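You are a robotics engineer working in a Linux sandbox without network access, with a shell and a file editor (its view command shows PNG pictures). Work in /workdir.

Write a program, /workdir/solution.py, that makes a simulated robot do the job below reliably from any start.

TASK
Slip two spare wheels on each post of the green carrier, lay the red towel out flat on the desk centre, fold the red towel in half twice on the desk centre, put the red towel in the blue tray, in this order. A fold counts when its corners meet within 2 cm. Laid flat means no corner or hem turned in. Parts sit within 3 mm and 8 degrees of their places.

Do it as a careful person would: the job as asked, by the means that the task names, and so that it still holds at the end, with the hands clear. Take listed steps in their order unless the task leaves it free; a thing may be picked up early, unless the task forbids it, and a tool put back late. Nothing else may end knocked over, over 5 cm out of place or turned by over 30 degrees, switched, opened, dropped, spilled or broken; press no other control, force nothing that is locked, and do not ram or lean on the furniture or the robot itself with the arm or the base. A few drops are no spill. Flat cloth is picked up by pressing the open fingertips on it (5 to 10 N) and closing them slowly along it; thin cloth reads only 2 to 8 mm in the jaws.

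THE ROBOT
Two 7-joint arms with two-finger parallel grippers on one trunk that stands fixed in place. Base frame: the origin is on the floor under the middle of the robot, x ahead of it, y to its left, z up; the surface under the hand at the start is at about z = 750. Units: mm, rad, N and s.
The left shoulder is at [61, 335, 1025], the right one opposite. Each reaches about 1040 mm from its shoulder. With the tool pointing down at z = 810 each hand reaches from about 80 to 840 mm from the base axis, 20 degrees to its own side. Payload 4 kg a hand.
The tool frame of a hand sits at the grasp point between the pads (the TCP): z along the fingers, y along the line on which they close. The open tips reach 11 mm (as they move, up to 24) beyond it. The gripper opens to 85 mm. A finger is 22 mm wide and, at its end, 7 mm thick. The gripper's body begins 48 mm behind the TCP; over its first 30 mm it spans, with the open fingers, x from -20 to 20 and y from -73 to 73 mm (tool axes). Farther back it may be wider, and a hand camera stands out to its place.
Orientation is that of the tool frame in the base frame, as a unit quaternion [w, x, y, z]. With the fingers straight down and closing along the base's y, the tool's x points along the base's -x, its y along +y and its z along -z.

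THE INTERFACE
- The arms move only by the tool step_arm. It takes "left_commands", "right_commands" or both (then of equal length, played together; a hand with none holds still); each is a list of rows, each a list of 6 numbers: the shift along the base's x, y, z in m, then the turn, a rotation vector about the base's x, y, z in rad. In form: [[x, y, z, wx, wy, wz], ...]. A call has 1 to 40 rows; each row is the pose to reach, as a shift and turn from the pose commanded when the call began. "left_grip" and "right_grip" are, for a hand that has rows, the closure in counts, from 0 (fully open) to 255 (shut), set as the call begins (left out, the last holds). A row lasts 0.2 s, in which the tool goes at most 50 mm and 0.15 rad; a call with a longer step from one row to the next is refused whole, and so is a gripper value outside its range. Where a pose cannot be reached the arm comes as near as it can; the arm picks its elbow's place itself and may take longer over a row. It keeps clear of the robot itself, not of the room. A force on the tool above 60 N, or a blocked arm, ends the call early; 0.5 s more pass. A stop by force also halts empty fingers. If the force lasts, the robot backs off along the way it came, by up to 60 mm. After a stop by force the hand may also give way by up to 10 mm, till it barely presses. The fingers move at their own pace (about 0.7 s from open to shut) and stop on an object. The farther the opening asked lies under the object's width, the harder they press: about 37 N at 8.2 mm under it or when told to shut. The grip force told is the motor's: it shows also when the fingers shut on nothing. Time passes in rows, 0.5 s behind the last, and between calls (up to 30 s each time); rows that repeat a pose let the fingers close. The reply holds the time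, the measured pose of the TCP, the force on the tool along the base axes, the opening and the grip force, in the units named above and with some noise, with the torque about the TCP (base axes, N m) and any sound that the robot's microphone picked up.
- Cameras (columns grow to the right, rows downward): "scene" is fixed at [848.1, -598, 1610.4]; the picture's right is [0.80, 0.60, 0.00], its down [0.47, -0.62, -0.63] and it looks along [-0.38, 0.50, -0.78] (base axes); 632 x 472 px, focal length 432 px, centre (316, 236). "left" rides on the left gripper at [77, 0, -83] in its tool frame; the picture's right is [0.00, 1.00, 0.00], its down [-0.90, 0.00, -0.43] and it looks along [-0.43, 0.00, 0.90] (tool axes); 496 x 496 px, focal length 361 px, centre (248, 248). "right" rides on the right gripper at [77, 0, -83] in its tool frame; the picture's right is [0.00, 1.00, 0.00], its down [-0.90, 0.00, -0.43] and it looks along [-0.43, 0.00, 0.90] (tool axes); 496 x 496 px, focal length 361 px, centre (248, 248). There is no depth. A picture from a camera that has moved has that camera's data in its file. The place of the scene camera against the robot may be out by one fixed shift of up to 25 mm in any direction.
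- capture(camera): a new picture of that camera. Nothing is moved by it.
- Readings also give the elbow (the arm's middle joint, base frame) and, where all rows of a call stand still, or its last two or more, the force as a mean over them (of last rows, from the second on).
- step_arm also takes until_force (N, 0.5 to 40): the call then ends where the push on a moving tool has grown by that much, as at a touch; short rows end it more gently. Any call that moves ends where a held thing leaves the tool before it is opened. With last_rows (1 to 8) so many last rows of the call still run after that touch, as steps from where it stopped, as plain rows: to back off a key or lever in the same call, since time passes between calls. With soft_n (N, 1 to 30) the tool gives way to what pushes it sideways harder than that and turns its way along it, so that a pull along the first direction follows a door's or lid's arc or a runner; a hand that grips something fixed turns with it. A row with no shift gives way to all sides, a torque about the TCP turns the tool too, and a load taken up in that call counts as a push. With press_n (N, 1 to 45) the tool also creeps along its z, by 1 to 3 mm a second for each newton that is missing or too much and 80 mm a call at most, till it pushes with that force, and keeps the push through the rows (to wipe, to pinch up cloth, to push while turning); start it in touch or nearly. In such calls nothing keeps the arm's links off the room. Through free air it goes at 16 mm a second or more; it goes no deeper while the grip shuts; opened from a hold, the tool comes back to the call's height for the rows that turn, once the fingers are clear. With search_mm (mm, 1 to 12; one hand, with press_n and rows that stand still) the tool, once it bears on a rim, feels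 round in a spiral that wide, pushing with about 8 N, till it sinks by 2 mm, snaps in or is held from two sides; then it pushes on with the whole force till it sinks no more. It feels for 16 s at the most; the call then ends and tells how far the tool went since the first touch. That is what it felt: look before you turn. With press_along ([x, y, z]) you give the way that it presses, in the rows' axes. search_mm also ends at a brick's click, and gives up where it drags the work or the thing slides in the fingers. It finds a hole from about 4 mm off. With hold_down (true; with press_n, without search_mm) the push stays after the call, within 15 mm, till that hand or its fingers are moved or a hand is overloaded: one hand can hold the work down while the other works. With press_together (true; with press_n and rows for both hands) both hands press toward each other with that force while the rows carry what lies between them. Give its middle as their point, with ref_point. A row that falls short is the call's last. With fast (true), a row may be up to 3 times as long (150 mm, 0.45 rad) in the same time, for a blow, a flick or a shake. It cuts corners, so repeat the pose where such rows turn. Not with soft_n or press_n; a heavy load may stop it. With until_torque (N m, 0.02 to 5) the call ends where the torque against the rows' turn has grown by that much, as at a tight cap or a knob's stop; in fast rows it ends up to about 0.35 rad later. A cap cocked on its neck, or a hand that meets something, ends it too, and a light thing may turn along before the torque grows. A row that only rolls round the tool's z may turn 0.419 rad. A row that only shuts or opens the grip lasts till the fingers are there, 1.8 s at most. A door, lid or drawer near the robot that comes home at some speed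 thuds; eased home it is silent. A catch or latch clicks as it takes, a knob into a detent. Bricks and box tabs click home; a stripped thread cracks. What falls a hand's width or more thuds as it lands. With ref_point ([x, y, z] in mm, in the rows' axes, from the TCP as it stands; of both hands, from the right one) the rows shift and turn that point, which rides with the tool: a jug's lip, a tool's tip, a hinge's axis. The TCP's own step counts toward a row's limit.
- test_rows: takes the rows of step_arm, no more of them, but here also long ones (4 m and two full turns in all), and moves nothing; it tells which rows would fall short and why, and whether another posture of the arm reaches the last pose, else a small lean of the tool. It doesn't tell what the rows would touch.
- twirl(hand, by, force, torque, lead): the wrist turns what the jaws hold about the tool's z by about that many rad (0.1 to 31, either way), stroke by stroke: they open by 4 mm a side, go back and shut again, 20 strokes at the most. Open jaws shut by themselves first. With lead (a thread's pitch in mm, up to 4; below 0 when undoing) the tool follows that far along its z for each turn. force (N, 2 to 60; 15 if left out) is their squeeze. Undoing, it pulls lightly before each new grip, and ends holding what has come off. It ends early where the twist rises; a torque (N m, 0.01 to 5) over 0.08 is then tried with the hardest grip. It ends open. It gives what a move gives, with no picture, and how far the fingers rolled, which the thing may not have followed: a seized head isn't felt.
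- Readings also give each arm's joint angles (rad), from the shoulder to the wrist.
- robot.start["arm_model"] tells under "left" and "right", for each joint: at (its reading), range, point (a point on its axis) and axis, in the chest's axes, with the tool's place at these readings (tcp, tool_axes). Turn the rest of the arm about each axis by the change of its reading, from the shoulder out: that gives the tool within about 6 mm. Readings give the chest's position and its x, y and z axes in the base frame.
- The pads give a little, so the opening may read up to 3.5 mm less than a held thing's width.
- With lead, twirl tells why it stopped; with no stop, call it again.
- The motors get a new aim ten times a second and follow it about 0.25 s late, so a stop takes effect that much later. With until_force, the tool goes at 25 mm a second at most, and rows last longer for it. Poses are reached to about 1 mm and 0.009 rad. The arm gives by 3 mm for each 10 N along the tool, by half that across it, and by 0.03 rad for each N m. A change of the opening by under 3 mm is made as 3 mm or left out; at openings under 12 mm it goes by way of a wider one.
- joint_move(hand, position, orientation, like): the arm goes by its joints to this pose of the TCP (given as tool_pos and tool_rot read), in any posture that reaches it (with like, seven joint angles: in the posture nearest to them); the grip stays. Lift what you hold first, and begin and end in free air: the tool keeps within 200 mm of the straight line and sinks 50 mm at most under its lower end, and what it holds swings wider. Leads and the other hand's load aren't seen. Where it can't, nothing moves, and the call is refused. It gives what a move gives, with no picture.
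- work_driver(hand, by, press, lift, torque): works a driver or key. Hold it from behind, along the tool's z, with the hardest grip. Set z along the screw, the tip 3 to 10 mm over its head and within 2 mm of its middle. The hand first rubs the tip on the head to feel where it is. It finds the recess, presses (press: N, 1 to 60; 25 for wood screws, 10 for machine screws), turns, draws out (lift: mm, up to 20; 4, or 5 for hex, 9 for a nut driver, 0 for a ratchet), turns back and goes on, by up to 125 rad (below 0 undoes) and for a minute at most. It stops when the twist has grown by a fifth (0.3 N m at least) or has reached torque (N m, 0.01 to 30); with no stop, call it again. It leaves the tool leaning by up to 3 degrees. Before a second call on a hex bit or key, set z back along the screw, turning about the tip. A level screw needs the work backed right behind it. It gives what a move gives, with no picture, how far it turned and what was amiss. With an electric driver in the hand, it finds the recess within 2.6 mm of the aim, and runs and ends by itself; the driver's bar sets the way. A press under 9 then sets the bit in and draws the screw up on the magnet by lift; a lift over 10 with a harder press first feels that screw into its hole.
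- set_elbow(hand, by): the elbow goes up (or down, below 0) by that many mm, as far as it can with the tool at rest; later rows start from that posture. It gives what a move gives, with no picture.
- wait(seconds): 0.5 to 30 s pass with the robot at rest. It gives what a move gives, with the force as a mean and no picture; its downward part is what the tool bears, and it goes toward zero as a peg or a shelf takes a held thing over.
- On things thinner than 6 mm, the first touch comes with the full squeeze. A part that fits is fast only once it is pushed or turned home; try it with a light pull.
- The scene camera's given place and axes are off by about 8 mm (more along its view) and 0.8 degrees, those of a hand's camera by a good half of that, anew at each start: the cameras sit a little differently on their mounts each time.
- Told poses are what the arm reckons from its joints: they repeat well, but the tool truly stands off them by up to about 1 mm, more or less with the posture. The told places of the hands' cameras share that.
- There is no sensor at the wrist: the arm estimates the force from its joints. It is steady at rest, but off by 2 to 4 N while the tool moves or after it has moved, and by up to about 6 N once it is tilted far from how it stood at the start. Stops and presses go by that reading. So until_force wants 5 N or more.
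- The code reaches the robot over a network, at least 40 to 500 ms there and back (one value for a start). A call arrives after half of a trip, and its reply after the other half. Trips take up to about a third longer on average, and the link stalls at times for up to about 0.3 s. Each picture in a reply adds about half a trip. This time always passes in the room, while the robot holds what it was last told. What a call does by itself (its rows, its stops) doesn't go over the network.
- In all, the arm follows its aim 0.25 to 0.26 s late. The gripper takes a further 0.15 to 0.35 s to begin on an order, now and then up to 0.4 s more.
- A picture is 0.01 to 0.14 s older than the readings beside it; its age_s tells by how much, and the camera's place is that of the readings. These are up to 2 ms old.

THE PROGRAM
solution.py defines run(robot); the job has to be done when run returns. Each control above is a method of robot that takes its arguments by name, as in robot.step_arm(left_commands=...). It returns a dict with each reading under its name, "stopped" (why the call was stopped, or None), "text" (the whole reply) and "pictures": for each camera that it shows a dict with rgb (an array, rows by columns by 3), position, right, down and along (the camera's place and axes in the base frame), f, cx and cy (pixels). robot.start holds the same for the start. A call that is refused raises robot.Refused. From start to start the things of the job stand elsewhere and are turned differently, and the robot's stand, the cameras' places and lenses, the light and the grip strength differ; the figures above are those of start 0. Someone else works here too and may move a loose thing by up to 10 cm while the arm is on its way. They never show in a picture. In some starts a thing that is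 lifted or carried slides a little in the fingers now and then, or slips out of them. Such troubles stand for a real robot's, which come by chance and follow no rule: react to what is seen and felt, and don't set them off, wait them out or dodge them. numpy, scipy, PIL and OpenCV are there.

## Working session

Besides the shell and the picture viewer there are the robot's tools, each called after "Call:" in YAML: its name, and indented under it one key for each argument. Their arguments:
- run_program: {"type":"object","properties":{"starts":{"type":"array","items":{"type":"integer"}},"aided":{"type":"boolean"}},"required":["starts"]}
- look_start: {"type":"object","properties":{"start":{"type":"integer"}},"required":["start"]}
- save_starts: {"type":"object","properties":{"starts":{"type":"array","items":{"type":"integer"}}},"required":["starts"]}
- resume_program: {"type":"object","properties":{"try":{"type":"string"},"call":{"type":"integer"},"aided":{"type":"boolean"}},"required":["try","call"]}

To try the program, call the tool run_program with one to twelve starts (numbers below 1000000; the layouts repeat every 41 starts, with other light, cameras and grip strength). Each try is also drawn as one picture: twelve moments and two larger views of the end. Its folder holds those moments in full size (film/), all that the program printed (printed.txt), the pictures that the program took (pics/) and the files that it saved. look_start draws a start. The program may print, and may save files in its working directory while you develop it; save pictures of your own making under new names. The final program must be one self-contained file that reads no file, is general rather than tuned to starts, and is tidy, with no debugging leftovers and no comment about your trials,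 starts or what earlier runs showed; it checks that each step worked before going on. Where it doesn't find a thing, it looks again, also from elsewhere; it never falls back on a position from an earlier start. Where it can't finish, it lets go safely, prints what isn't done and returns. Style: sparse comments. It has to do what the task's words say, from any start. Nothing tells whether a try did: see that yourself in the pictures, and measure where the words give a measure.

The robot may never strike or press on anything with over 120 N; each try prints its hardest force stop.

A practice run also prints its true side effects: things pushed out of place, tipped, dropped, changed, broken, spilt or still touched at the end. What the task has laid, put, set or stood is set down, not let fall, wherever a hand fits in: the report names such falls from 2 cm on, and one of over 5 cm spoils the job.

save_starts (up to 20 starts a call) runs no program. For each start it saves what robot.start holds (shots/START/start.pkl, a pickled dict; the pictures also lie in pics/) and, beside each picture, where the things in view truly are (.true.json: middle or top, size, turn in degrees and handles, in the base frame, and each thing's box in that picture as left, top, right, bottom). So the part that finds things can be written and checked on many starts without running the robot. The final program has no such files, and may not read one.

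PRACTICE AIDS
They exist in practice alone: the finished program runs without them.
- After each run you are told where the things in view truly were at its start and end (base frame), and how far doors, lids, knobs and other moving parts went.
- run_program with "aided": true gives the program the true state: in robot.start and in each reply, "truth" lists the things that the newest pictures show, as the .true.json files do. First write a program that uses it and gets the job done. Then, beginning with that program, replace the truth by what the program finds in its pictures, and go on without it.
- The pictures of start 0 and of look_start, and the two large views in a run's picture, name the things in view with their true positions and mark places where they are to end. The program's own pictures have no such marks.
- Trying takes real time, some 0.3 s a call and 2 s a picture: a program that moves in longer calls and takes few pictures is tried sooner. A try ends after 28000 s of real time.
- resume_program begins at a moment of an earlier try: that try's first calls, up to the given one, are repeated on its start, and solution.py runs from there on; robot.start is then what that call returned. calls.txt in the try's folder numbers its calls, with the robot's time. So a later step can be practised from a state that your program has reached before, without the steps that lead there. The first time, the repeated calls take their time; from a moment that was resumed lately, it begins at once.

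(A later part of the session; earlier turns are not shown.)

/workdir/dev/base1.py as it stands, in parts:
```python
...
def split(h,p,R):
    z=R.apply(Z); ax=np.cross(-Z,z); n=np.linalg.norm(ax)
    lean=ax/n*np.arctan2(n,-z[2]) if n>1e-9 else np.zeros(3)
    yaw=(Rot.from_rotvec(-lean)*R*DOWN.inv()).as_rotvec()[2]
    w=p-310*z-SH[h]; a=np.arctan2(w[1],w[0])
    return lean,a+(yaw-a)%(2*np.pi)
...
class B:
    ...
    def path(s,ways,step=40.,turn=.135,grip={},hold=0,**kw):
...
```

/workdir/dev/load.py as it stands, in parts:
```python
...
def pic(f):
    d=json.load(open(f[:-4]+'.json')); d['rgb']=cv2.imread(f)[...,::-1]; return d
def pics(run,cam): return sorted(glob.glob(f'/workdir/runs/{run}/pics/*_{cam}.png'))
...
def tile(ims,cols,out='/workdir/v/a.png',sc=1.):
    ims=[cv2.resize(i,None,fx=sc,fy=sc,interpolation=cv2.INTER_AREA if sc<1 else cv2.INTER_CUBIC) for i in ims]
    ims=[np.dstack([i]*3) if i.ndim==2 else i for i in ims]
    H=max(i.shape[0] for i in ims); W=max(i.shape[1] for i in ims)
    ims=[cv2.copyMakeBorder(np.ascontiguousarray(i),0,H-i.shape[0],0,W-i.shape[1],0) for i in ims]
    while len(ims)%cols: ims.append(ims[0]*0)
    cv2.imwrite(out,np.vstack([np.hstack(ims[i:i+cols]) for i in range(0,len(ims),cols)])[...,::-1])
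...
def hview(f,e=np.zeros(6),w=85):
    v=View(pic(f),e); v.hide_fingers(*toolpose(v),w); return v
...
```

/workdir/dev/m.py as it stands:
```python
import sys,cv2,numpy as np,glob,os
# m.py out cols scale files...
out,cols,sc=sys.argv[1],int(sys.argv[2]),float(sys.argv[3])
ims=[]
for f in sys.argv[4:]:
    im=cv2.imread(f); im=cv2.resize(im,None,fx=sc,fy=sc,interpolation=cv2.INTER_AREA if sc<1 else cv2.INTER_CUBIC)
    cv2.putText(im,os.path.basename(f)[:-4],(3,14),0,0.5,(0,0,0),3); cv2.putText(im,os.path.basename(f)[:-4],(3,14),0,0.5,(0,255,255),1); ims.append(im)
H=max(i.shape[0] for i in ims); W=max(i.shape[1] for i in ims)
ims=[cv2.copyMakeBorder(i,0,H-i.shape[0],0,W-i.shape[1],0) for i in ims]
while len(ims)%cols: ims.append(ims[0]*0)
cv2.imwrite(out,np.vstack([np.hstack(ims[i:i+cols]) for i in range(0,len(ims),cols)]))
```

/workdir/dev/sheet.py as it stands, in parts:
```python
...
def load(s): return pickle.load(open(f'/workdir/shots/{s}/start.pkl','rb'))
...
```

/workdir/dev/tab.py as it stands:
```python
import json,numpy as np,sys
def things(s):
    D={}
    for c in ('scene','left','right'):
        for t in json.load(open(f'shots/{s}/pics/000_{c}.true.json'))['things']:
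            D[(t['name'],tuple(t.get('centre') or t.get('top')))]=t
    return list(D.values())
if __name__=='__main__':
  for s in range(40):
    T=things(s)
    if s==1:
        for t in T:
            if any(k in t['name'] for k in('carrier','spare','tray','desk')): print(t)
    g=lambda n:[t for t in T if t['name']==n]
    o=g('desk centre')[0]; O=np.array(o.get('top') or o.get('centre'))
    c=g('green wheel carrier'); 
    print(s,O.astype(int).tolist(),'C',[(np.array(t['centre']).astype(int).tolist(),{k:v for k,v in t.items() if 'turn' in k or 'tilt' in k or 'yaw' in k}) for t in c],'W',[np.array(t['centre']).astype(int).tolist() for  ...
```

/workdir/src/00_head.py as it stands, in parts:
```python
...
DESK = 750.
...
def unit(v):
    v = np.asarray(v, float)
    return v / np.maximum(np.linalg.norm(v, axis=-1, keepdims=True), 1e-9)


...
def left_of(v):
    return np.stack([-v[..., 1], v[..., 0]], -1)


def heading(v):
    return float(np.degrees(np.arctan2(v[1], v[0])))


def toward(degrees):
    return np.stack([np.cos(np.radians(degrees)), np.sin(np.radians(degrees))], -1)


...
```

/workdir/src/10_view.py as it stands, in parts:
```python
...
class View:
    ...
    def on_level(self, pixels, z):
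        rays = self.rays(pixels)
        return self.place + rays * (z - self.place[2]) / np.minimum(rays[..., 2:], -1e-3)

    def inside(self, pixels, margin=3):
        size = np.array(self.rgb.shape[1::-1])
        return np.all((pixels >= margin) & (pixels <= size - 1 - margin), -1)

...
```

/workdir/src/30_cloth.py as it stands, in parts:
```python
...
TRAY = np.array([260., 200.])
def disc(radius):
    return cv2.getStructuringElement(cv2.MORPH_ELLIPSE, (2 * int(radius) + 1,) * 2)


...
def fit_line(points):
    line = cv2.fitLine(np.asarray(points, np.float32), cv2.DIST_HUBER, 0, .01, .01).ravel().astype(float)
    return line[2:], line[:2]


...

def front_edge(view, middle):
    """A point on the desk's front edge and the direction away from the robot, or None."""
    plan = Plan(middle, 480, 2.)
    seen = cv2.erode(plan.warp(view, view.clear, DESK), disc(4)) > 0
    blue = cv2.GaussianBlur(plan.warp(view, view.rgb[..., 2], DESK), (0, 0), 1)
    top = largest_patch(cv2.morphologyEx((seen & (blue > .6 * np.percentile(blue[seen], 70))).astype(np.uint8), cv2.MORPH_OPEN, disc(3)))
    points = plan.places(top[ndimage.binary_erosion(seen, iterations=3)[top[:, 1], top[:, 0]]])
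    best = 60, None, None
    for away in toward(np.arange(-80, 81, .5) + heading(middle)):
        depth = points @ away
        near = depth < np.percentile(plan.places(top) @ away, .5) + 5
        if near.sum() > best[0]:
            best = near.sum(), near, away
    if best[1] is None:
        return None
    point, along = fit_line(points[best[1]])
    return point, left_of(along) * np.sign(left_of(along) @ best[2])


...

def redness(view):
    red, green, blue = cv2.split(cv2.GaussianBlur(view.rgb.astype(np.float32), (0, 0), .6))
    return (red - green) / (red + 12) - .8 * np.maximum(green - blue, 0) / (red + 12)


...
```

View /workdir/v/a.png

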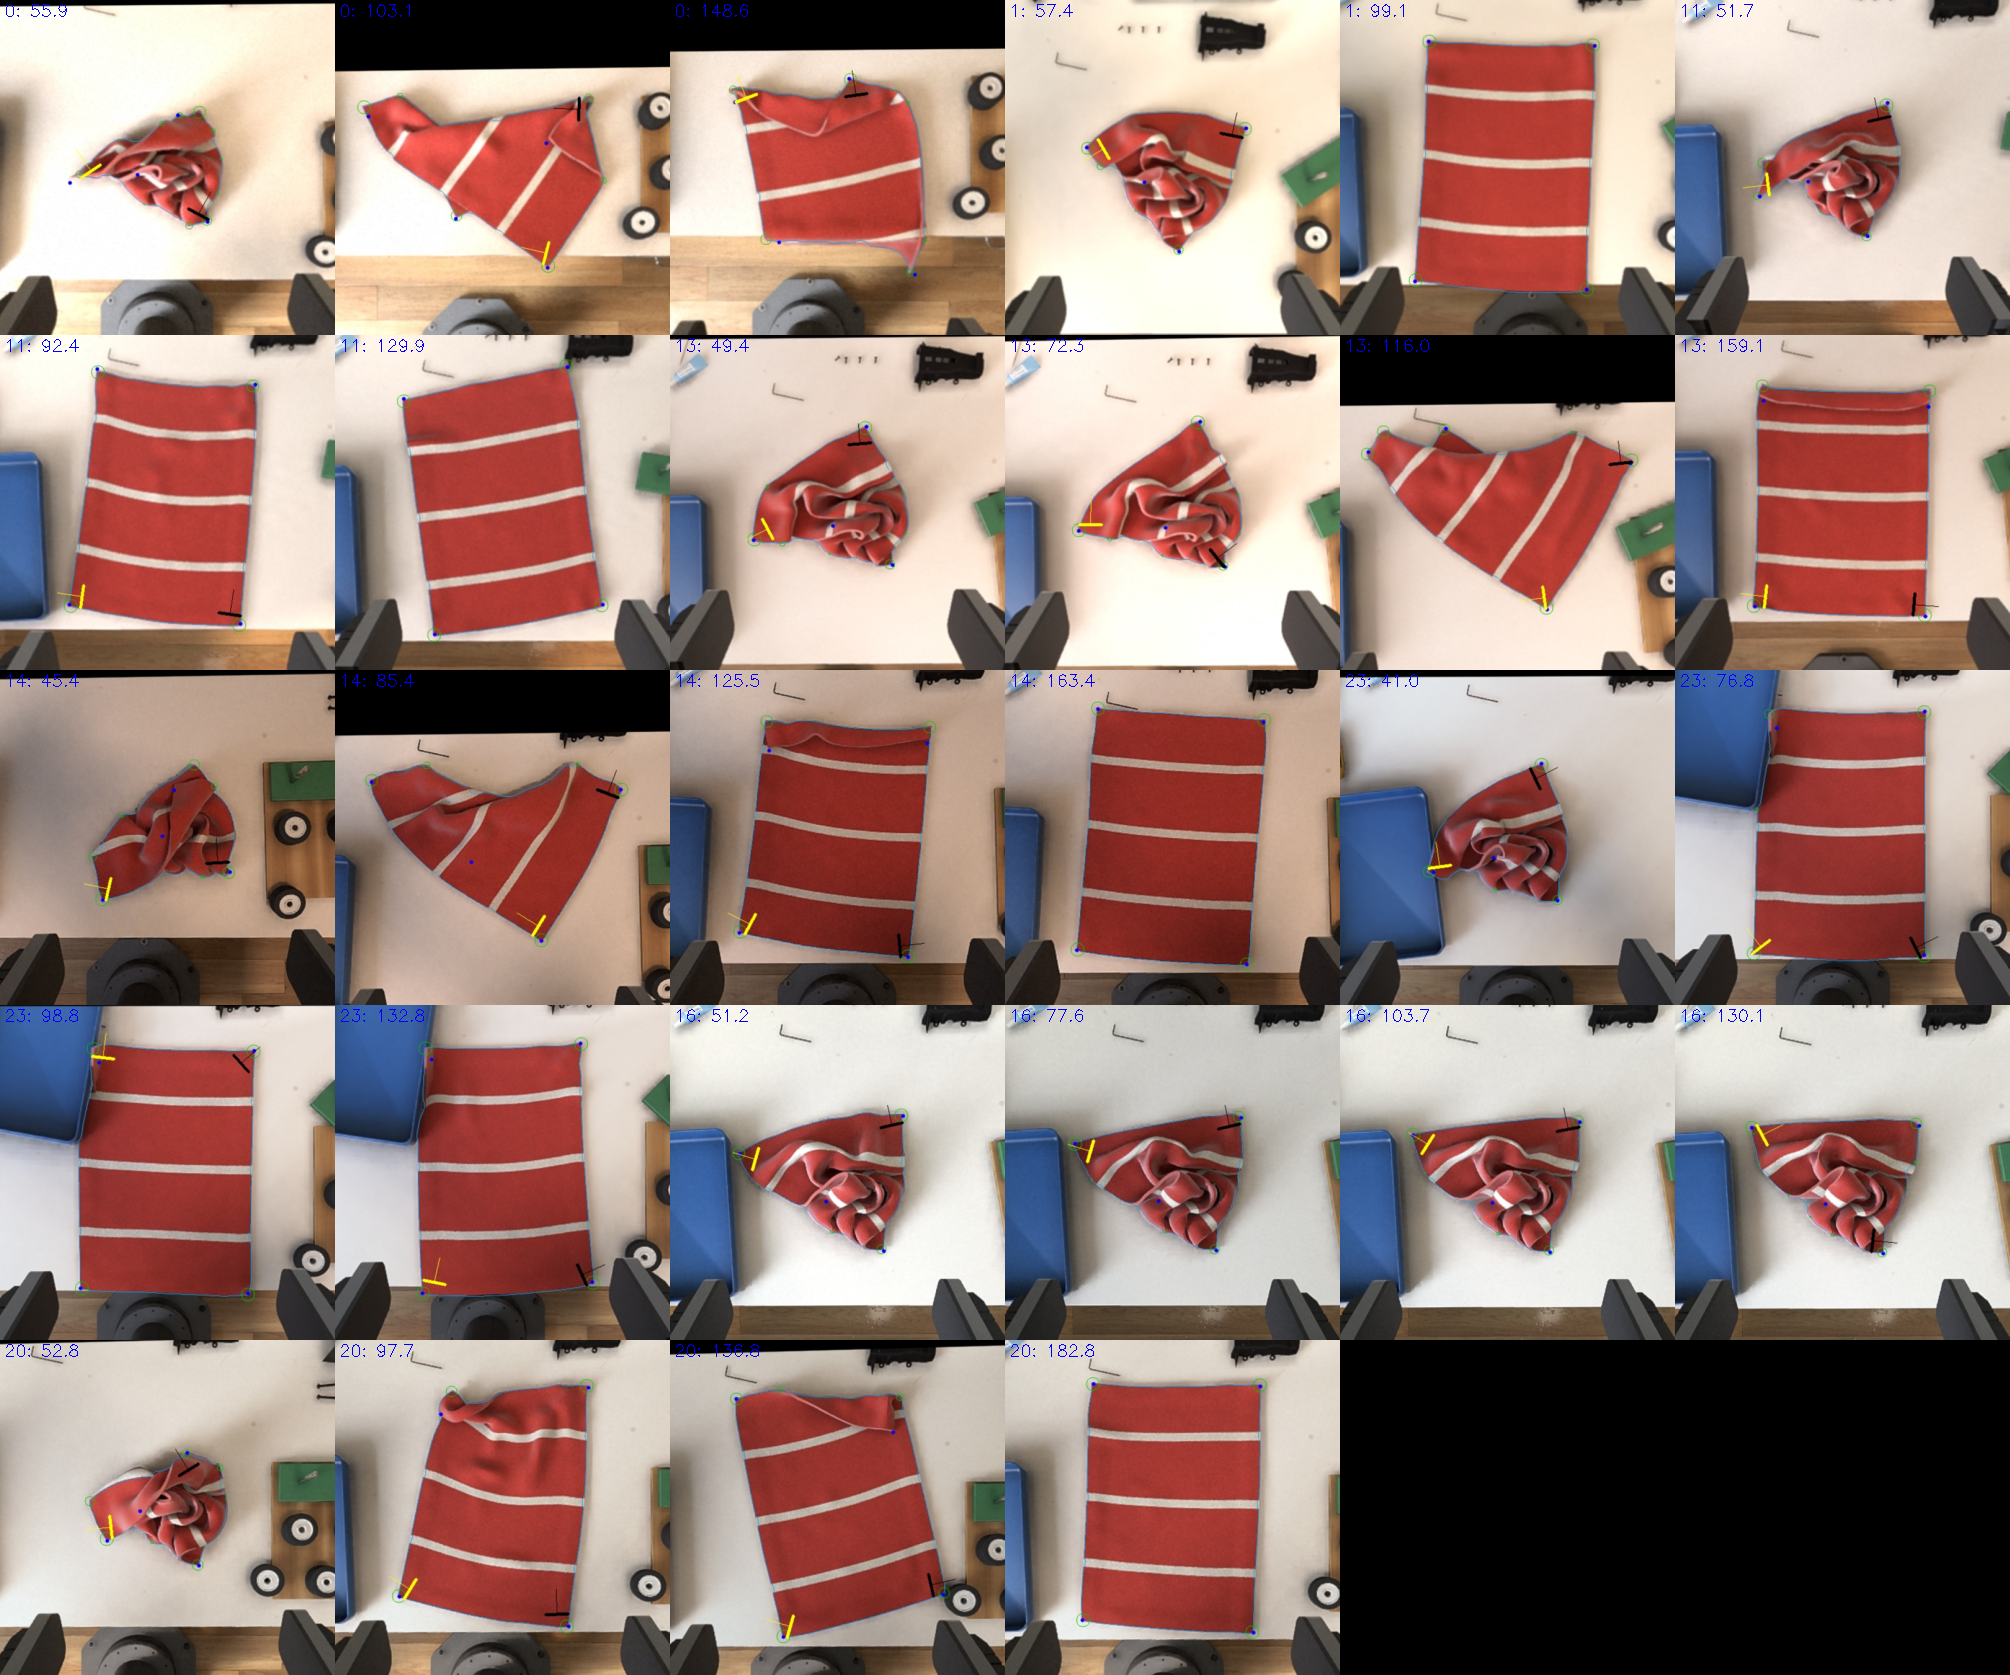

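```bash
cd /workdir && ls runs/026_start23/film; cat runs/026_start23/calls.txt | sed -n 18,40p; python dev/m.py v/a.png 4 0.8 $(ls runs/026_start23/film/*scene* 2>/dev/null || ls runs/026_start23/film/* | head -12); grep -v "^  look\|^carrier\|^calib" runs/026_start{1,11,14,20}/log.txt | cut -c9-330
```

```text
00_0s.png
01_16s.png
02_29s.png
03_46s.png
04_59s.png
05_77s.png
06_89s.png
07_103s.png
08_117s.png
09_141s.png
10_158s.png
11_167s.png
18 35.9 s capture
19 39.2 s step_arm
20 39.2 s capture
21 41.0 s step_arm
22 41.1 s capture
23 45.1 s step_arm
24 46.4 s step_arm
25 48.2 s step_arm
26 49.9 s step_arm
27 51.1 s step_arm
28 52.2 s step_arm
29 53.5 s step_arm
30 54.4 s step_arm
31 58.8 s step_arm
32 60.9 s step_arm
33 63.4 s step_arm
34 68.6 s step_arm
35 69.4 s step_arm
36 71.5 s step_arm
37 73.0 s step_arm
38 76.8 s step_arm
39 76.8 s capture
40 81.4 s step_arm
_start1/log.txt:survey (([459.66, 110.48]), ([1., 0.])) None [729.66  13.08]
_start1/log.txt:survey (([459.66, 110.48]), ([1., 0.])) (([604.45, 413.99]), ([1.  , 0.04])) [729.66  13.08]
_start1/log.txt:desk [459.66  83.48] 2.50e-06 [664.66  83.48 750.  ]
_start1/log.txt:flaws [125.49 144.25 222.94 231.63] [(1.37), (1.19), (0.97), (9.81)] 0.31
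_start1/log.txt:choose [(2.46), (2.01), (1.82), (1.69)] [((0.99), ([68.09, 81.97, 85.7 , 69.9 ,  0.32])), ((0.86), ([54.42, 70.5 , 89.14, 91.92,  1.08]))] {'left': (([758.19, 125.07]), (78.46), (0.18)), 'right': (([780.15, -81.77]), (5.83), (0.25))}
_start1/log.txt:pinched {'left': 4.1, 'right': 4.3}
_start1/log.txt:hang room 73.81
_start1/log.txt:  stop 82.7 stopped in row 8 (left hand): the force on the tool changed by as much as was asked; the commanded pose now li
_start1/log.txt:taut 225.53 [(3.6, [-1.0, -2.9, -1.4]), (4.3, [-0.7, 2.8, 0.0])]
_start1/log.txt:laid [3.6, 4.3]
_start1/log.txt:flaws [266.98 277.76 383.42 402.6 ] [(3.37), (4.20), (0.77), (0.73)] 0.98
_start11/log.txt:survey (([505.86,  55.2 ]), ([1., 0.])) None [721.86 114.8 ]
_start11/log.txt:survey (([505.86,  55.2 ]), ([1., 0.])) (([640.64, 399.08]), ([1.  , 0.05])) [721.86 114.8 ]
_start11/log.txt:desk [505.86 102.52] 2.50e-06 [710.86 102.52 750.  ]
_start11/log.txt:flaws [ 79.73 204.93 205.29 241.88] [(1.87), (45.57), (1.65), (8.73)] 0.25
_start11/log.txt:choose [(2.12), (2.12), (1.61), (1.46)] [((0.99), ([66.77, 80.13, 86.76, 62.62,  0.59])), ((0.45), ([101.05, 130.71, 130.58,  77.  ,   1.69]))] {'left': (([694.22, 233.89]), (6.50), (0.0)), 'right': (([799.82,  54.54]), (-4.11), (0.37))}
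_start11/log.txt:pinched {'left': 6.8, 'right': 4.0}
_start11/log.txt:hang room 48.21
_start11/log.txt:  stop 73.9 stopped in row 7 (right hand): the force on the tool changed by as much as was asked; the commanded pose now l
_start11/log.txt:taut 222.02 [(6.4, [-1.2, -2.7, -0.1]), (3.6, [-0.2, 0.9, -0.7])]
_start11/log.txt:laid [6.4, 3.6]
_start11/log.txt:flaws [259.41 278.71 382.6  390.27] [(2.46), (3.78), (6.19), (2.31)] 0.94
_start11/log.txt:choose [(2.96), (2.4), (1.28), (1.28)] [((0.98), ([61.3 , 78.47, 83.47, 87.97,  0.54])), ((0.97), ([62.35, 77.73, 83.14, 82.74,  0.59]))] {'left': (([559.2 , 244.71]), (88.46), (0.0)), 'right': (([530.91,   6.6 ]), (-6.52), (0.0))}
_start11/log.txt:pinched {'left': 4.0, 'right': 4.8}
_start11/log.txt:hang room 72.54
_start11/log.txt:  stop 113.2 stopped in row 9 (left hand): the force on the tool changed by as much as was asked; the commanded pose now li
_start11/log.txt:taut 233.76 [(4.0, [-1.5, -3.0, -0.6]), (4.8, [-1.0, 1.3, -1.4])]
_start11/log.txt:laid [4.0, 4.8]
_start11/log.txt:flaws [271.61 275.8  383.15 392.15] [(1.69), (2.22), (1.01), (2.80)] 0.98
_start14/log.txt:survey (([361.44, -25.46]), ([1.  , 0.01])) None [ 520.92 -103.49]
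_start14/log.txt:survey (([361.44, -25.46]), ([1.  , 0.01])) (([495.26, 304.34]), ([-1.  ,  0.05])) [ 520.92 -103.49]
_start14/log.txt:desk [361.44 -24.56] 0.51 [566.43 -22.7  750.  ]
_start14/log.txt:flaws [122.83 176.36 177.11 249.01] [(12.43), (24.03), (9.65), (3.17)] 0.27
_start14/log.txt:choose [(2.54), (2.13), (1.91), (1.59)] [((0.99), ([66.94, 80.39, 89.62, 73.46,  0.55])), ((0.81), ([69.78, 87.65, 72.21, 50.58,  1.68]))] {'left': (([438.71,  -5.74]), (64.31), (0.0)), 'right': (([ 481.23, -181.75]), (2.41), (0.0))}
_start14/log.txt:pinched {'left': 4.0, 'right': 3.2}
_start14/log.txt:hang room 30.15
_start14/log.txt:taut 320.23 [(3.6, [-0.2, -1.1, -1.3]), (3.2, [0.9, -0.1, -0.2])]
_start14/log.txt:laid [3.6, 3.2]
_start14/log.txt:flaws [226.97 307.06 468.63 760.34] [(1.93), (30.55), (250.32), (111.32)] 0.60
_start14/log.txt:choose [(2.96), (1.37), (1.35), (1.29)] [((0.99), ([67.03, 81.69, 85.67, 87.38,  0.49])), ((0.96), ([59.36, 75.2 , 86.2 , 82.23,  0.42]))] {'left': (([512.77, -94.11]), (3.44), (0.0)), 'right': (([ 726.32, -205.8 ]), (-80.97), (0.0))}
_start14/log.txt:pinched {'left': 4.4, 'right': 4.8}
_start14/log.txt:hang room 55.71
_start14/log.txt:  stop 110.2 stopped in row 9 (left hand): the force on the tool changed by as much as was asked; the commanded pose now li
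_start14/log.txt:taut 236.10 [(4.8, [0.4, -3.5, -0.1]), (4.4, [-0.4, 2.5, 0.8])]
_start14/log.txt:laid [4.4, 4.4]
_start14/log.txt:flaws [268.28 279.48 342.33 373.73] [(2.51), (2.38), (0.94), (3.40)] 0.89
_start14/log.txt:choose [(2.95), (2.54), (1.76), (1.46)] [((0.95), ([60.73, 74.68, 82.93, 75.91,  0.52])), ((0.99), ([68.17, 80.27, 85.5 , 73.8 ,  0.59]))] {'left': (([423.62, 138.84]), (72.55), (0.0)), 'right': (([ 388.75, -102.16]), (-76.07), (0.0))}
_start14/log.txt:pinched {'left': 4.4, 'right': 4.4}
_start14/log.txt:hang room -0.32
_start14/log.txt:  stop 147.9 stopped in row 10 (left hand): the force on the tool changed by as much as was asked; the commanded pose now l
_start14/log.txt:taut 243.61 [(4.4, [0.7, -3.2, -1.0]), (4.4, [-1.5, 2.7, 0.1])]
_start14/log.txt:laid [4.4, 4.4]
_start14/log.txt:flaws [272.01 278.55 392.72 396.51] [(3.18), (1.83), (0.83), (2.32)] 1.01
_start20/log.txt:survey (([359.19, -46.52]), ([1.  , 0.02])) None [ 550.74 -118.65]
_start20/log.txt:survey (([359.19, -46.52]), ([1.  , 0.02])) (([505.7, 294.2]), ([1.  , 0.04])) [ 550.74 -118.65]
_start20/log.txt:desk [359.36 -55.61] 1.04 [564.32 -51.87 750.  ]
_start20/log.txt:flaws [ 79.61 173.64 180.59 233.06] [(14.59), (15.34), (4.40), (30.31)] 0.22
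_start20/log.txt:choose [(2.34), (2.04), (1.89), (1.86)] [((0.54), ([44.27, 44.55, 58.25, 61.96,  0.56])), ((0.93), ([59.66, 74.58, 86.43, 78.33,  0.99]))] {'left': (([520.86, -25.38]), (-8.95), (0.16)), 'right': (([ 613.07, -151.08]), (-17.95), (0.0))}
_start20/log.txt:  stop 62.8 stopped in row 6 (right hand): the force on the tool changed by as much as was asked; the commanded pose now l
_start20/log.txt:pinched {'left': 4.4, 'right': 6.4}
_start20/log.txt:hang room 29.91
_start20/log.txt:  stop 79.5 stopped in row 4 (left hand): the force on the tool changed by as much as was asked; the commanded pose now li
_start20/log.txt:taut 181.84 [(4.4, [1.2, -4.4, 0.1]), (6.4, [0.5, 3.8, -0.6])]
_start20/log.txt:laid [4.4, 6.0]
_start20/log.txt:flaws [237.01 278.7  324.05 390.55] [(3.09), (0.58), (1.32), (1.72)] 0.87
_start20/log.txt:choose [(2.95), (2.21), (1.69), (1.29)] [((0.99), ([68.72, 81.45, 84.8 , 88.99,  0.59])), ((0.96), ([59.59, 75.26, 83.12, 83.21,  0.63]))] {'left': (([429.2 , 104.26]), (75.62), (0.0)), 'right': (([ 388.84, -132.51]), (8.83), (0.0))}
_start20/log.txt:pinched {'left': 4.0, 'right': 4.4}
_start20/log.txt:hang room 57.71
_start20/log.txt:  stop 121.1 stopped in row 7 (left hand): the force on the tool changed by as much as was asked; the commanded pose now li
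_start20/log.txt:taut 231.33 [(4.0, [0.4, -1.3, -0.7]), (4.0, [1.9, 1.2, 2.2])]
_start20/log.txt:laid [4.0, 4.0]
_start20/log.txt:flaws [263.72 272.95 329.92 393.55] [(3.02), (3.94), (2.50), (1.80)] 0.91
_start20/log.txt:choose [(2.72), (1.94), (1.27), (1.27)] [((0.97), ([61.44, 76.41, 83.62, 71.55,  0.75])), ((0.74), ([47.43, 66.92, 76.24, 75.17,  1.36]))] {'left': (([392.03,  -2.18]), (65.66), (0.0)), 'right': (([ 459.23, -229.09]), (-89.21), (0.0))}
_start20/log.txt:pinched {'left': 4.0, 'right': 4.8}
_start20/log.txt:hang room 4.43
_start20/log.txt:  stop 162.8 stopped in row 10 (right hand): the force on the tool changed by as much as was asked; the commanded pose now 
_start20/log.txt:taut 242.29 [(4.0, [-0.8, -2.7, -0.9]), (4.8, [1.0, 1.1, 0.6])]
_start20/log.txt:laid [4.0, 4.8]
_start20/log.txt:flaws [271.68 277.66 383.77 400.51] [(2.47), (1.94), (1.79), (2.45)] 0.99
```

View /workdir/runs/026_start23/film.png

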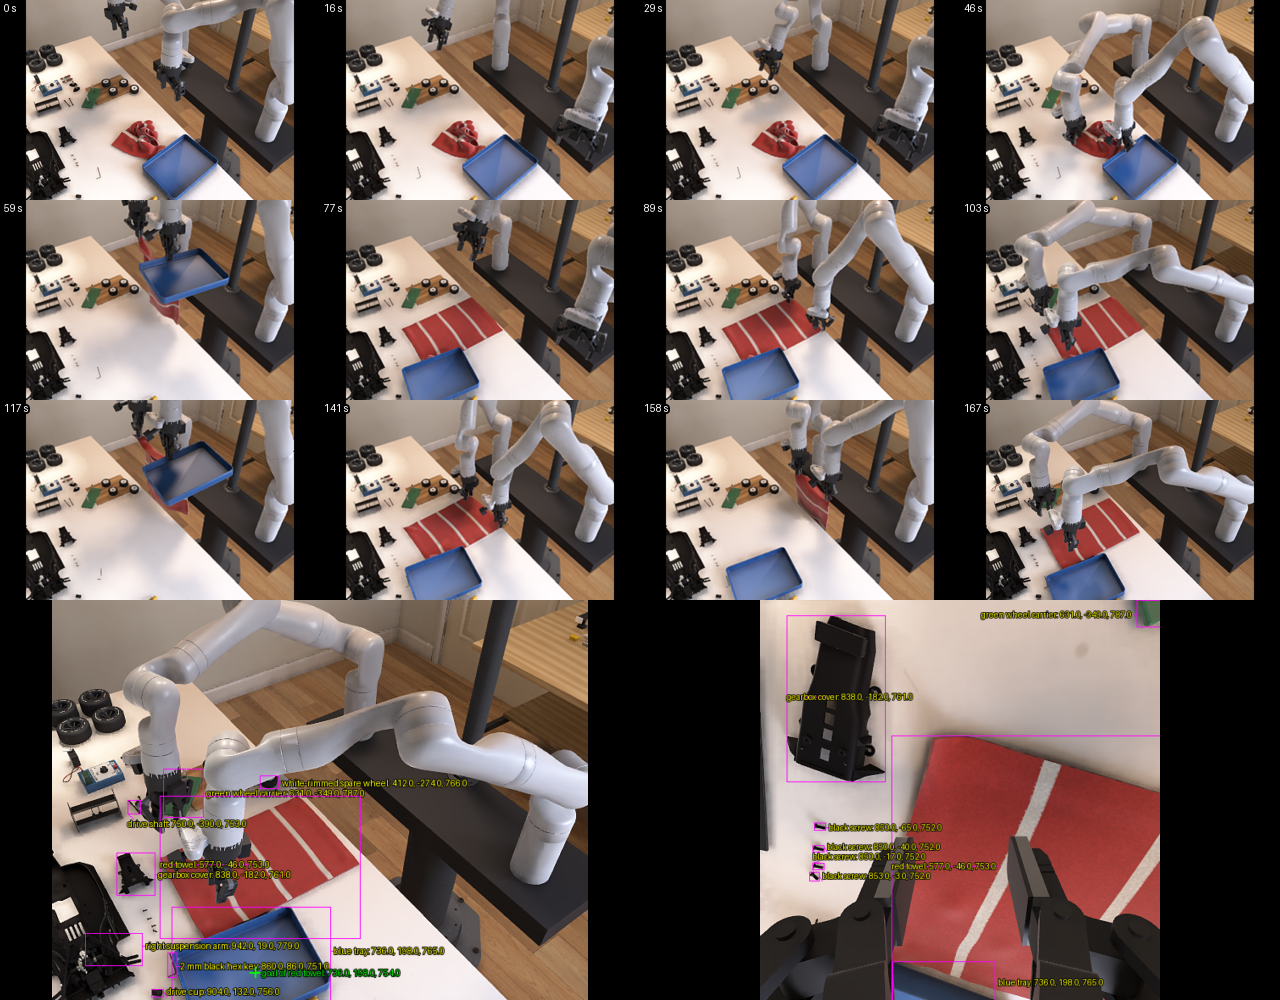

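```bash
cd /workdir && python - <<'E'
import sys; sys.path.insert(0,'dev')
from load import *
ims=[]
for s in (0,1,11,13,14,16,20,23):
    F=pics(f'026_start{s}','right')
    L=open(f'runs/026_start{s}/log.txt').read().split('\n')
    k=[i for i,l in enumerate(L) if l.startswith('survey')][0]
    n=sum(l.startswith('  look') for l in L[:k])
    print(s,n,len(F),F[n])
    ims.append(pic(F[n])['rgb'])
tile(ims,4,sc=.8)
E
```

```text
0 9 20 /workdir/runs/026_start0/pics/027_right.png
1 9 13 /workdir/runs/026_start1/pics/026_right.png
11 9 17 /workdir/runs/026_start11/pics/025_right.png
13 9 16 /workdir/runs/026_start13/pics/026_right.png
14 9 17 /workdir/runs/026_start14/pics/025_right.png
16 9 14 /workdir/runs/026_start16/pics/026_right.png
20 9 17 /workdir/runs/026_start20/pics/026_right.png
23 9 14 /workdir/runs/026_start23/pics/025_right.png
```

View /workdir/v/a.png

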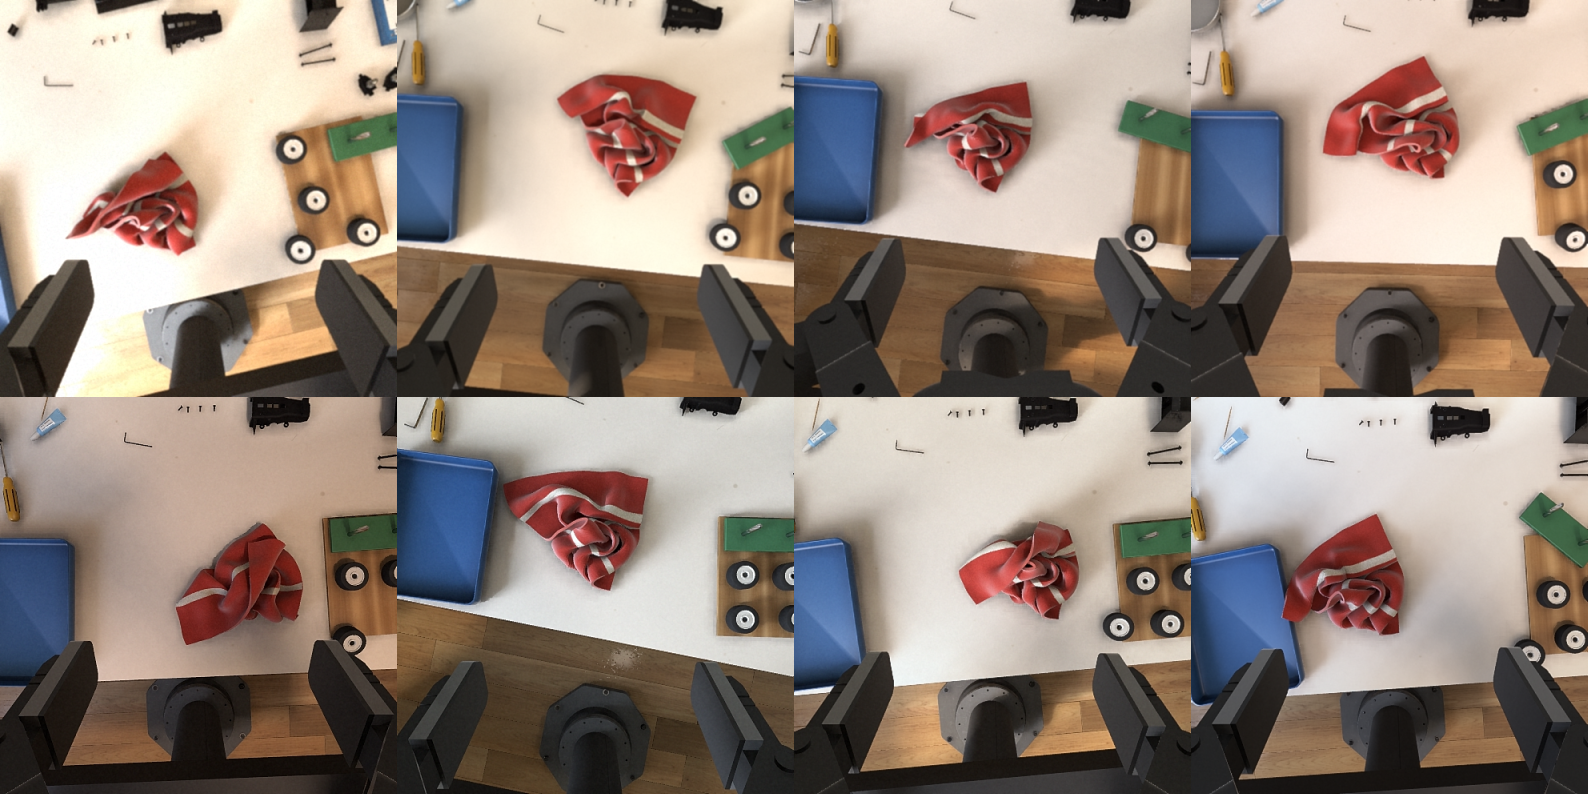

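```bash
cd /workdir && python - <<'E'
s=open('src/30_cloth.py').read()
a=s.index('def front_edge'); b=s.index('def redness')
s=s[:a]+'''def step_edges(view):
    """Places at desk level where the picture turns sharply brighter, and in which direction."""
    grey = cv2.GaussianBlur(np.uint8(100 * np.log(view.rgb.min(2) / 25. + 1)), (0, 0), 1)
    rows, columns = np.nonzero((cv2.Canny(grey, 25, 50, L2gradient=True) > 0) & (cv2.erode(view.clear, disc(4)) > 0))
    pixels, slope = np.stack([columns, rows], 1), np.stack(np.gradient(grey.astype(float))[::-1], -1)[rows, columns]
    places = view.on_level(pixels, DESK)[:, :2]
    return places, left_of(unit(view.on_level(pixels + left_of(unit(slope)), DESK)[:, :2] - places))


def front_edge(views, things):
    """A point on the line before these things on which two views agree, and the direction away from the robot; or None."""
    edges, best = [step_edges(view) for view in views], (80, None, None)
    for away in toward(np.arange(-50, 50, .4) + heading(things[0])) if len(views) > 1 else ():
        facing = [places[brighter @ away > .94] for places, brighter in edges]
        depths = np.arange(-340, -40, 2.) + min(things @ away)
        votes = np.sort([np.convolve(np.histogram(p @ away, depths)[0], np.ones(3), 'same') for p in facing], 0)[-2]
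        if votes.max() > best[0]:
            points = np.concatenate(facing)
            best = votes.max(), points[abs(points @ away - depths[votes.argmax()] - 1) < 6], away
    if best[1] is None:
        return None
    point, along = fit_line(best[1])
    return point, left_of(along) * np.sign(left_of(along) @ best[2])


def spot_tray(view):
    """The tray's middle and long direction, or None unless most of its rim is in view."""
    red, green, blue = cv2.split(cv2.GaussianBlur(view.rgb.astype(np.float32), (0, 0), 1))
    mask = cv2.morphologyEx((blue - red > .12 * blue + 4).astype(np.uint8), cv2.MORPH_OPEN, disc(1))
    for outline in cv2.findContours(mask, cv2.RETR_EXTERNAL, cv2.CHAIN_APPROX_NONE)[0]:
        if len(outline) > 150 and view.inside(outline[:, 0]).all():
            middle, (a, b), angle = cv2.minAreaRect(view.on_level(outline[:, 0], DESK + 28)[:, :2].astype(np.float32))
            if np.all(abs([max(a, b), min(a, b)] - TRAY - 5) < 15):
                return np.array(middle), toward(angle + 90 * (a < b))
    return None


'''+s[b:]
open('src/30_cloth.py','w').write(s)
E
cat > dev/t_edge.py <<'E'
from load import *
import re
def err(run):
    l=[l for l in open(f'/workdir/runs/{run}/log.txt') if l.startswith('calibrated')][0]
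    x=np.array([float(v) for v in re.findall(r'-?\d+\.\d*(?:e-?\d+)?',l)]); return np.append(x[:3],np.radians(x[3:]))
if __name__=='__main__':
  for s in (0,1,11,13,14,16,20,23):
    T=things(s); g=lambda n:[t for t in T if t['name']==n][0]
    F=pics(f'026_start{s}','right'); e=err(f'026_start{s}')
    V=[hview(f,e) for f in F[9:11]]
    t0=time.time(); r=front_edge(V,np.array([g('red towel')['centre'][:2],g('green wheel carrier')['centre'][:2]]))
    print(s,time.time()-t0,r and ((np.array(g('desk centre')['top'][:2])-r[0])@r[1],heading(r[1])),[spot_tray(v) for v in V],g('pit tray')['top'])
E
python dev/t_edge.py
```

```text
0 0.049373626708984375 (np.float64(205.64953306078604), -0.0640783316408003) [None, (array([495.04, 336.74]), array([-1.  ,  0.04]))] [493.0, 338.0, 754.0]
1 0.04630708694458008 (np.float64(206.16436169863175), 0.052446518575609224) [None, (array([604.43, 414.02]), array([1.  , 0.04]))] [604.0, 414.0, 754.0]
11 0.04466366767883301 (np.float64(210.66355491979402), 1.7119776419293393) [None, (array([640.67, 399.04]), array([1.  , 0.05]))] [650.0, 399.0, 754.0]
13 0.04262375831604004 (np.float64(206.5576904224733), 0.39689979499617656) [None, (array([645.76, 304.47]), array([1.  , 0.02]))] [647.0, 303.0, 754.0]
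14 0.04416465759277344 (np.float64(204.5783684984446), 0.16777425917466116) [None, (array([495.25, 304.39]), array([-1.  ,  0.05]))] [495.0, 305.0, 754.0]
16 0.049942731857299805 (np.float64(204.9987447148562), 0.09305881966016831) [None, None] [650.0, 422.0, 754.0]
20 0.04459500312805176 (np.float64(206.3276725787281), 0.08803863275383744) [None, (array([505.72, 294.19]), array([1.  , 0.04]))] [506.0, 293.0, 754.0]
23 0.04631471633911133 (np.float64(206.29487987780158), 0.09893961475436422) [None, None] [502.0, 247.0, 754.0]
```

```bash
cd /workdir && grep -h "^calib" runs/02[56]_start11/log.txt; grep -h "^calib" runs/026_start*/log.txt; python - <<'E'
import sys; sys.path.insert(0,'dev')
from load import *
from t_edge import err
for s in (1,11,13,14,23):
    e=np.load(f'dev/mount{s}.npy'); print(s,e[:3],np.degrees(e[3:]))
F=pics('026_start11','right')
tile([pic(f)['rgb'] for f in F[9:13]],4,sc=.9)
for f in F[9:13]:
    d=pic(f); print({k:v for k,v in d.items() if k!='rgb'})
E
head -20 runs/026_start11/log.txt | cut -c1-200
```

```text
calibrated right 7 [-3.22  2.89 -9.91] [-0.38 -0.09  0.5 ]
calibrated right 7 [-3.   -0.76  9.02] [ 0.09  0.31 -0.01]
calibrated right 7 [-1.27 -5.11 -2.47] [ 0.16  0.07 -0.02]
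calibrated right 7 [-3.22  2.89 -9.91] [-0.38 -0.09  0.5 ]
calibrated right 7 [-3.57  4.7   0.87] [-0.41  0.29 -0.6 ]
calibrated right 7 [-2.43  3.98  4.89] [-0.15  0.28  0.11]
calibrated right 7 [ 2.86 -4.39 -0.44] [ 0.4  -0.1  -0.12]
calibrated right 7 [-1.41 -2.31 -2.43] [-0.06  0.22 -0.35]
calibrated right 7 [ 0.37 -0.17  1.15] [-0.37 -0.29  0.46]
1 [-1.4  -4.48 -2.92] [0.26 0.08 0.03]
11 [-3.32  4.05 -9.56] [-0.16 -0.05  0.45]
13 [-4.39  5.17  0.63] [-0.3   0.48 -0.55]
14 [-1.66  3.14  4.01] [-0.28  0.11  0.14]
23 [0.05 0.22 1.15] [-0.28 -0.24  0.47]
{'position': [592.3, 75.0, 1284.6], 'right': [0.1276, -0.9919, 0.0012], 'down': [-0.9916, -0.1276, -0.0235], 'along': [0.0234, 0.0018, -0.9997], 'f': 360.6, 'cx': 248.0, 'cy': 248.0, 'age_s': 0.025}
{'position': [275.7, 344.6, 1128.6], 'right': [-0.0004, -1.0, -0.0027], 'down': [-0.7944, 0.002, -0.6075], 'along': [0.6075, 0.0019, -0.7944], 'f': 360.6, 'cx': 248.0, 'cy': 248.0, 'age_s': 0.041}
{'position': [604.1, 115.1, 1237.4], 'right': [0.0049, -1.0, 0.0024], 'down': [-0.9951, -0.0051, -0.0982], 'along': [0.0982, -0.0019, -0.9951], 'f': 360.6, 'cx': 248.0, 'cy': 248.0, 'age_s': 0.021}
{'position': [610.2, 102.1, 1241.8], 'right': [0.0056, -1.0, -0.0002], 'down': [-0.9978, -0.0057, -0.0662], 'along': [0.0662, 0.0005, -0.9978], 'f': 360.6, 'cx': 248.0, 'cy': 248.0, 'age_s': 0.051}
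  look right 17.8 [([[699.0, 169.0, 753.0], [611.0, 73.0, 757.0], [826.0, 41.0, 753.0], [675.0, 247.0, 773.0]], 0.27, 828.0)]
  look right 21.3 [([[699.0, 169.0, 753.0], [611.0, 73.0, 757.0], [826.0, 41.0, 753.0], [675.0, 247.0, 773.0]], 0.27, 828.0)]
  look right 24.8 [([[699.0, 169.0, 753.0], [611.0, 73.0, 757.0], [826.0, 41.0, 753.0], [675.0, 247.0, 773.0]], 0.27, 828.0)]
  look right 26.5 [([[699.0, 169.0, 753.0], [611.0, 73.0, 757.0], [826.0, 41.0, 753.0], [675.0, 247.0, 773.0]], 0.27, 828.0)]
  look right 28.9 [([[699.0, 169.0, 753.0], [611.0, 73.0, 757.0], [826.0, 41.0, 753.0], [675.0, 247.0, 773.0]], 0.27, 828.0)]
  look right 30.7 [([[699.0, 169.0, 753.0], [611.0, 73.0, 757.0], [826.0, 41.0, 753.0], [675.0, 247.0, 773.0]], 0.27, 828.0)]
  look right 34.1 [([[699.0, 169.0, 753.0], [611.0, 73.0, 757.0], [826.0, 41.0, 753.0], [675.0, 247.0, 773.0]], 0.27, 828.0)]
calibrated right 7 [-3.22  2.89 -9.91] [-0.38 -0.09  0.5 ]
  look right 38.0 [([[699.0, 169.0, 753.0], [611.0, 73.0, 757.0], [826.0, 41.0, 753.0], [675.0, 247.0, 773.0]], 0.27, 828.0)]
carrier ((0, 0), ([ 767.64, -213.44,  764.51]), ([0.01, 0.02, 1.  ]), 79.48) [ 767.32 -214.93  764.  ]
  look right 41.3 [([[699.0, 169.0, 753.0], [611.0, 73.0, 757.0], [826.0, 41.0, 753.0], [675.0, 247.0, 773.0]], 0.27, 828.0)]
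survey (([505.86,  55.2 ]), ([1., 0.])) None [721.86 114.8 ]
  look right 48.4 [([[699.0, 169.0, 753.0], [611.0, 73.0, 757.0], [826.0, 41.0, 753.0], [675.0, 247.0, 773.0]], 0.27, 828.0)]
survey (([505.86,  55.2 ]), ([1., 0.])) (([640.64, 399.08]), ([1.  , 0.05])) [721.86 114.8 ]
desk [505.86 102.52] 2.50e-06 [710.86 102.52 750.  ]
  look right 51.7 [([[699.0, 169.0, 753.0], [611.0, 73.0, 757.0], [826.0, 41.0, 753.0], [675.0, 247.0, 773.0]], 0.27, 828.0)]
flaws [ 79.73 204.93 205.29 241.88] [(1.87), (45.57), (1.65), (8.73)] 0.25
choose [(2.12), (2.12), (1.61), (1.46)] [((0.99), ([66.77, 80.13, 86.76, 62.62,  0.59])), ((0.45), ([101.05, 130.71, 130.58,  77.  ,   1.69]))] {'left': (([694.22, 233.89]), (6.50), (0.0)), 'right': (
pinched {'left': 6.8, 'right': 4.0}
hang room 48.21
```

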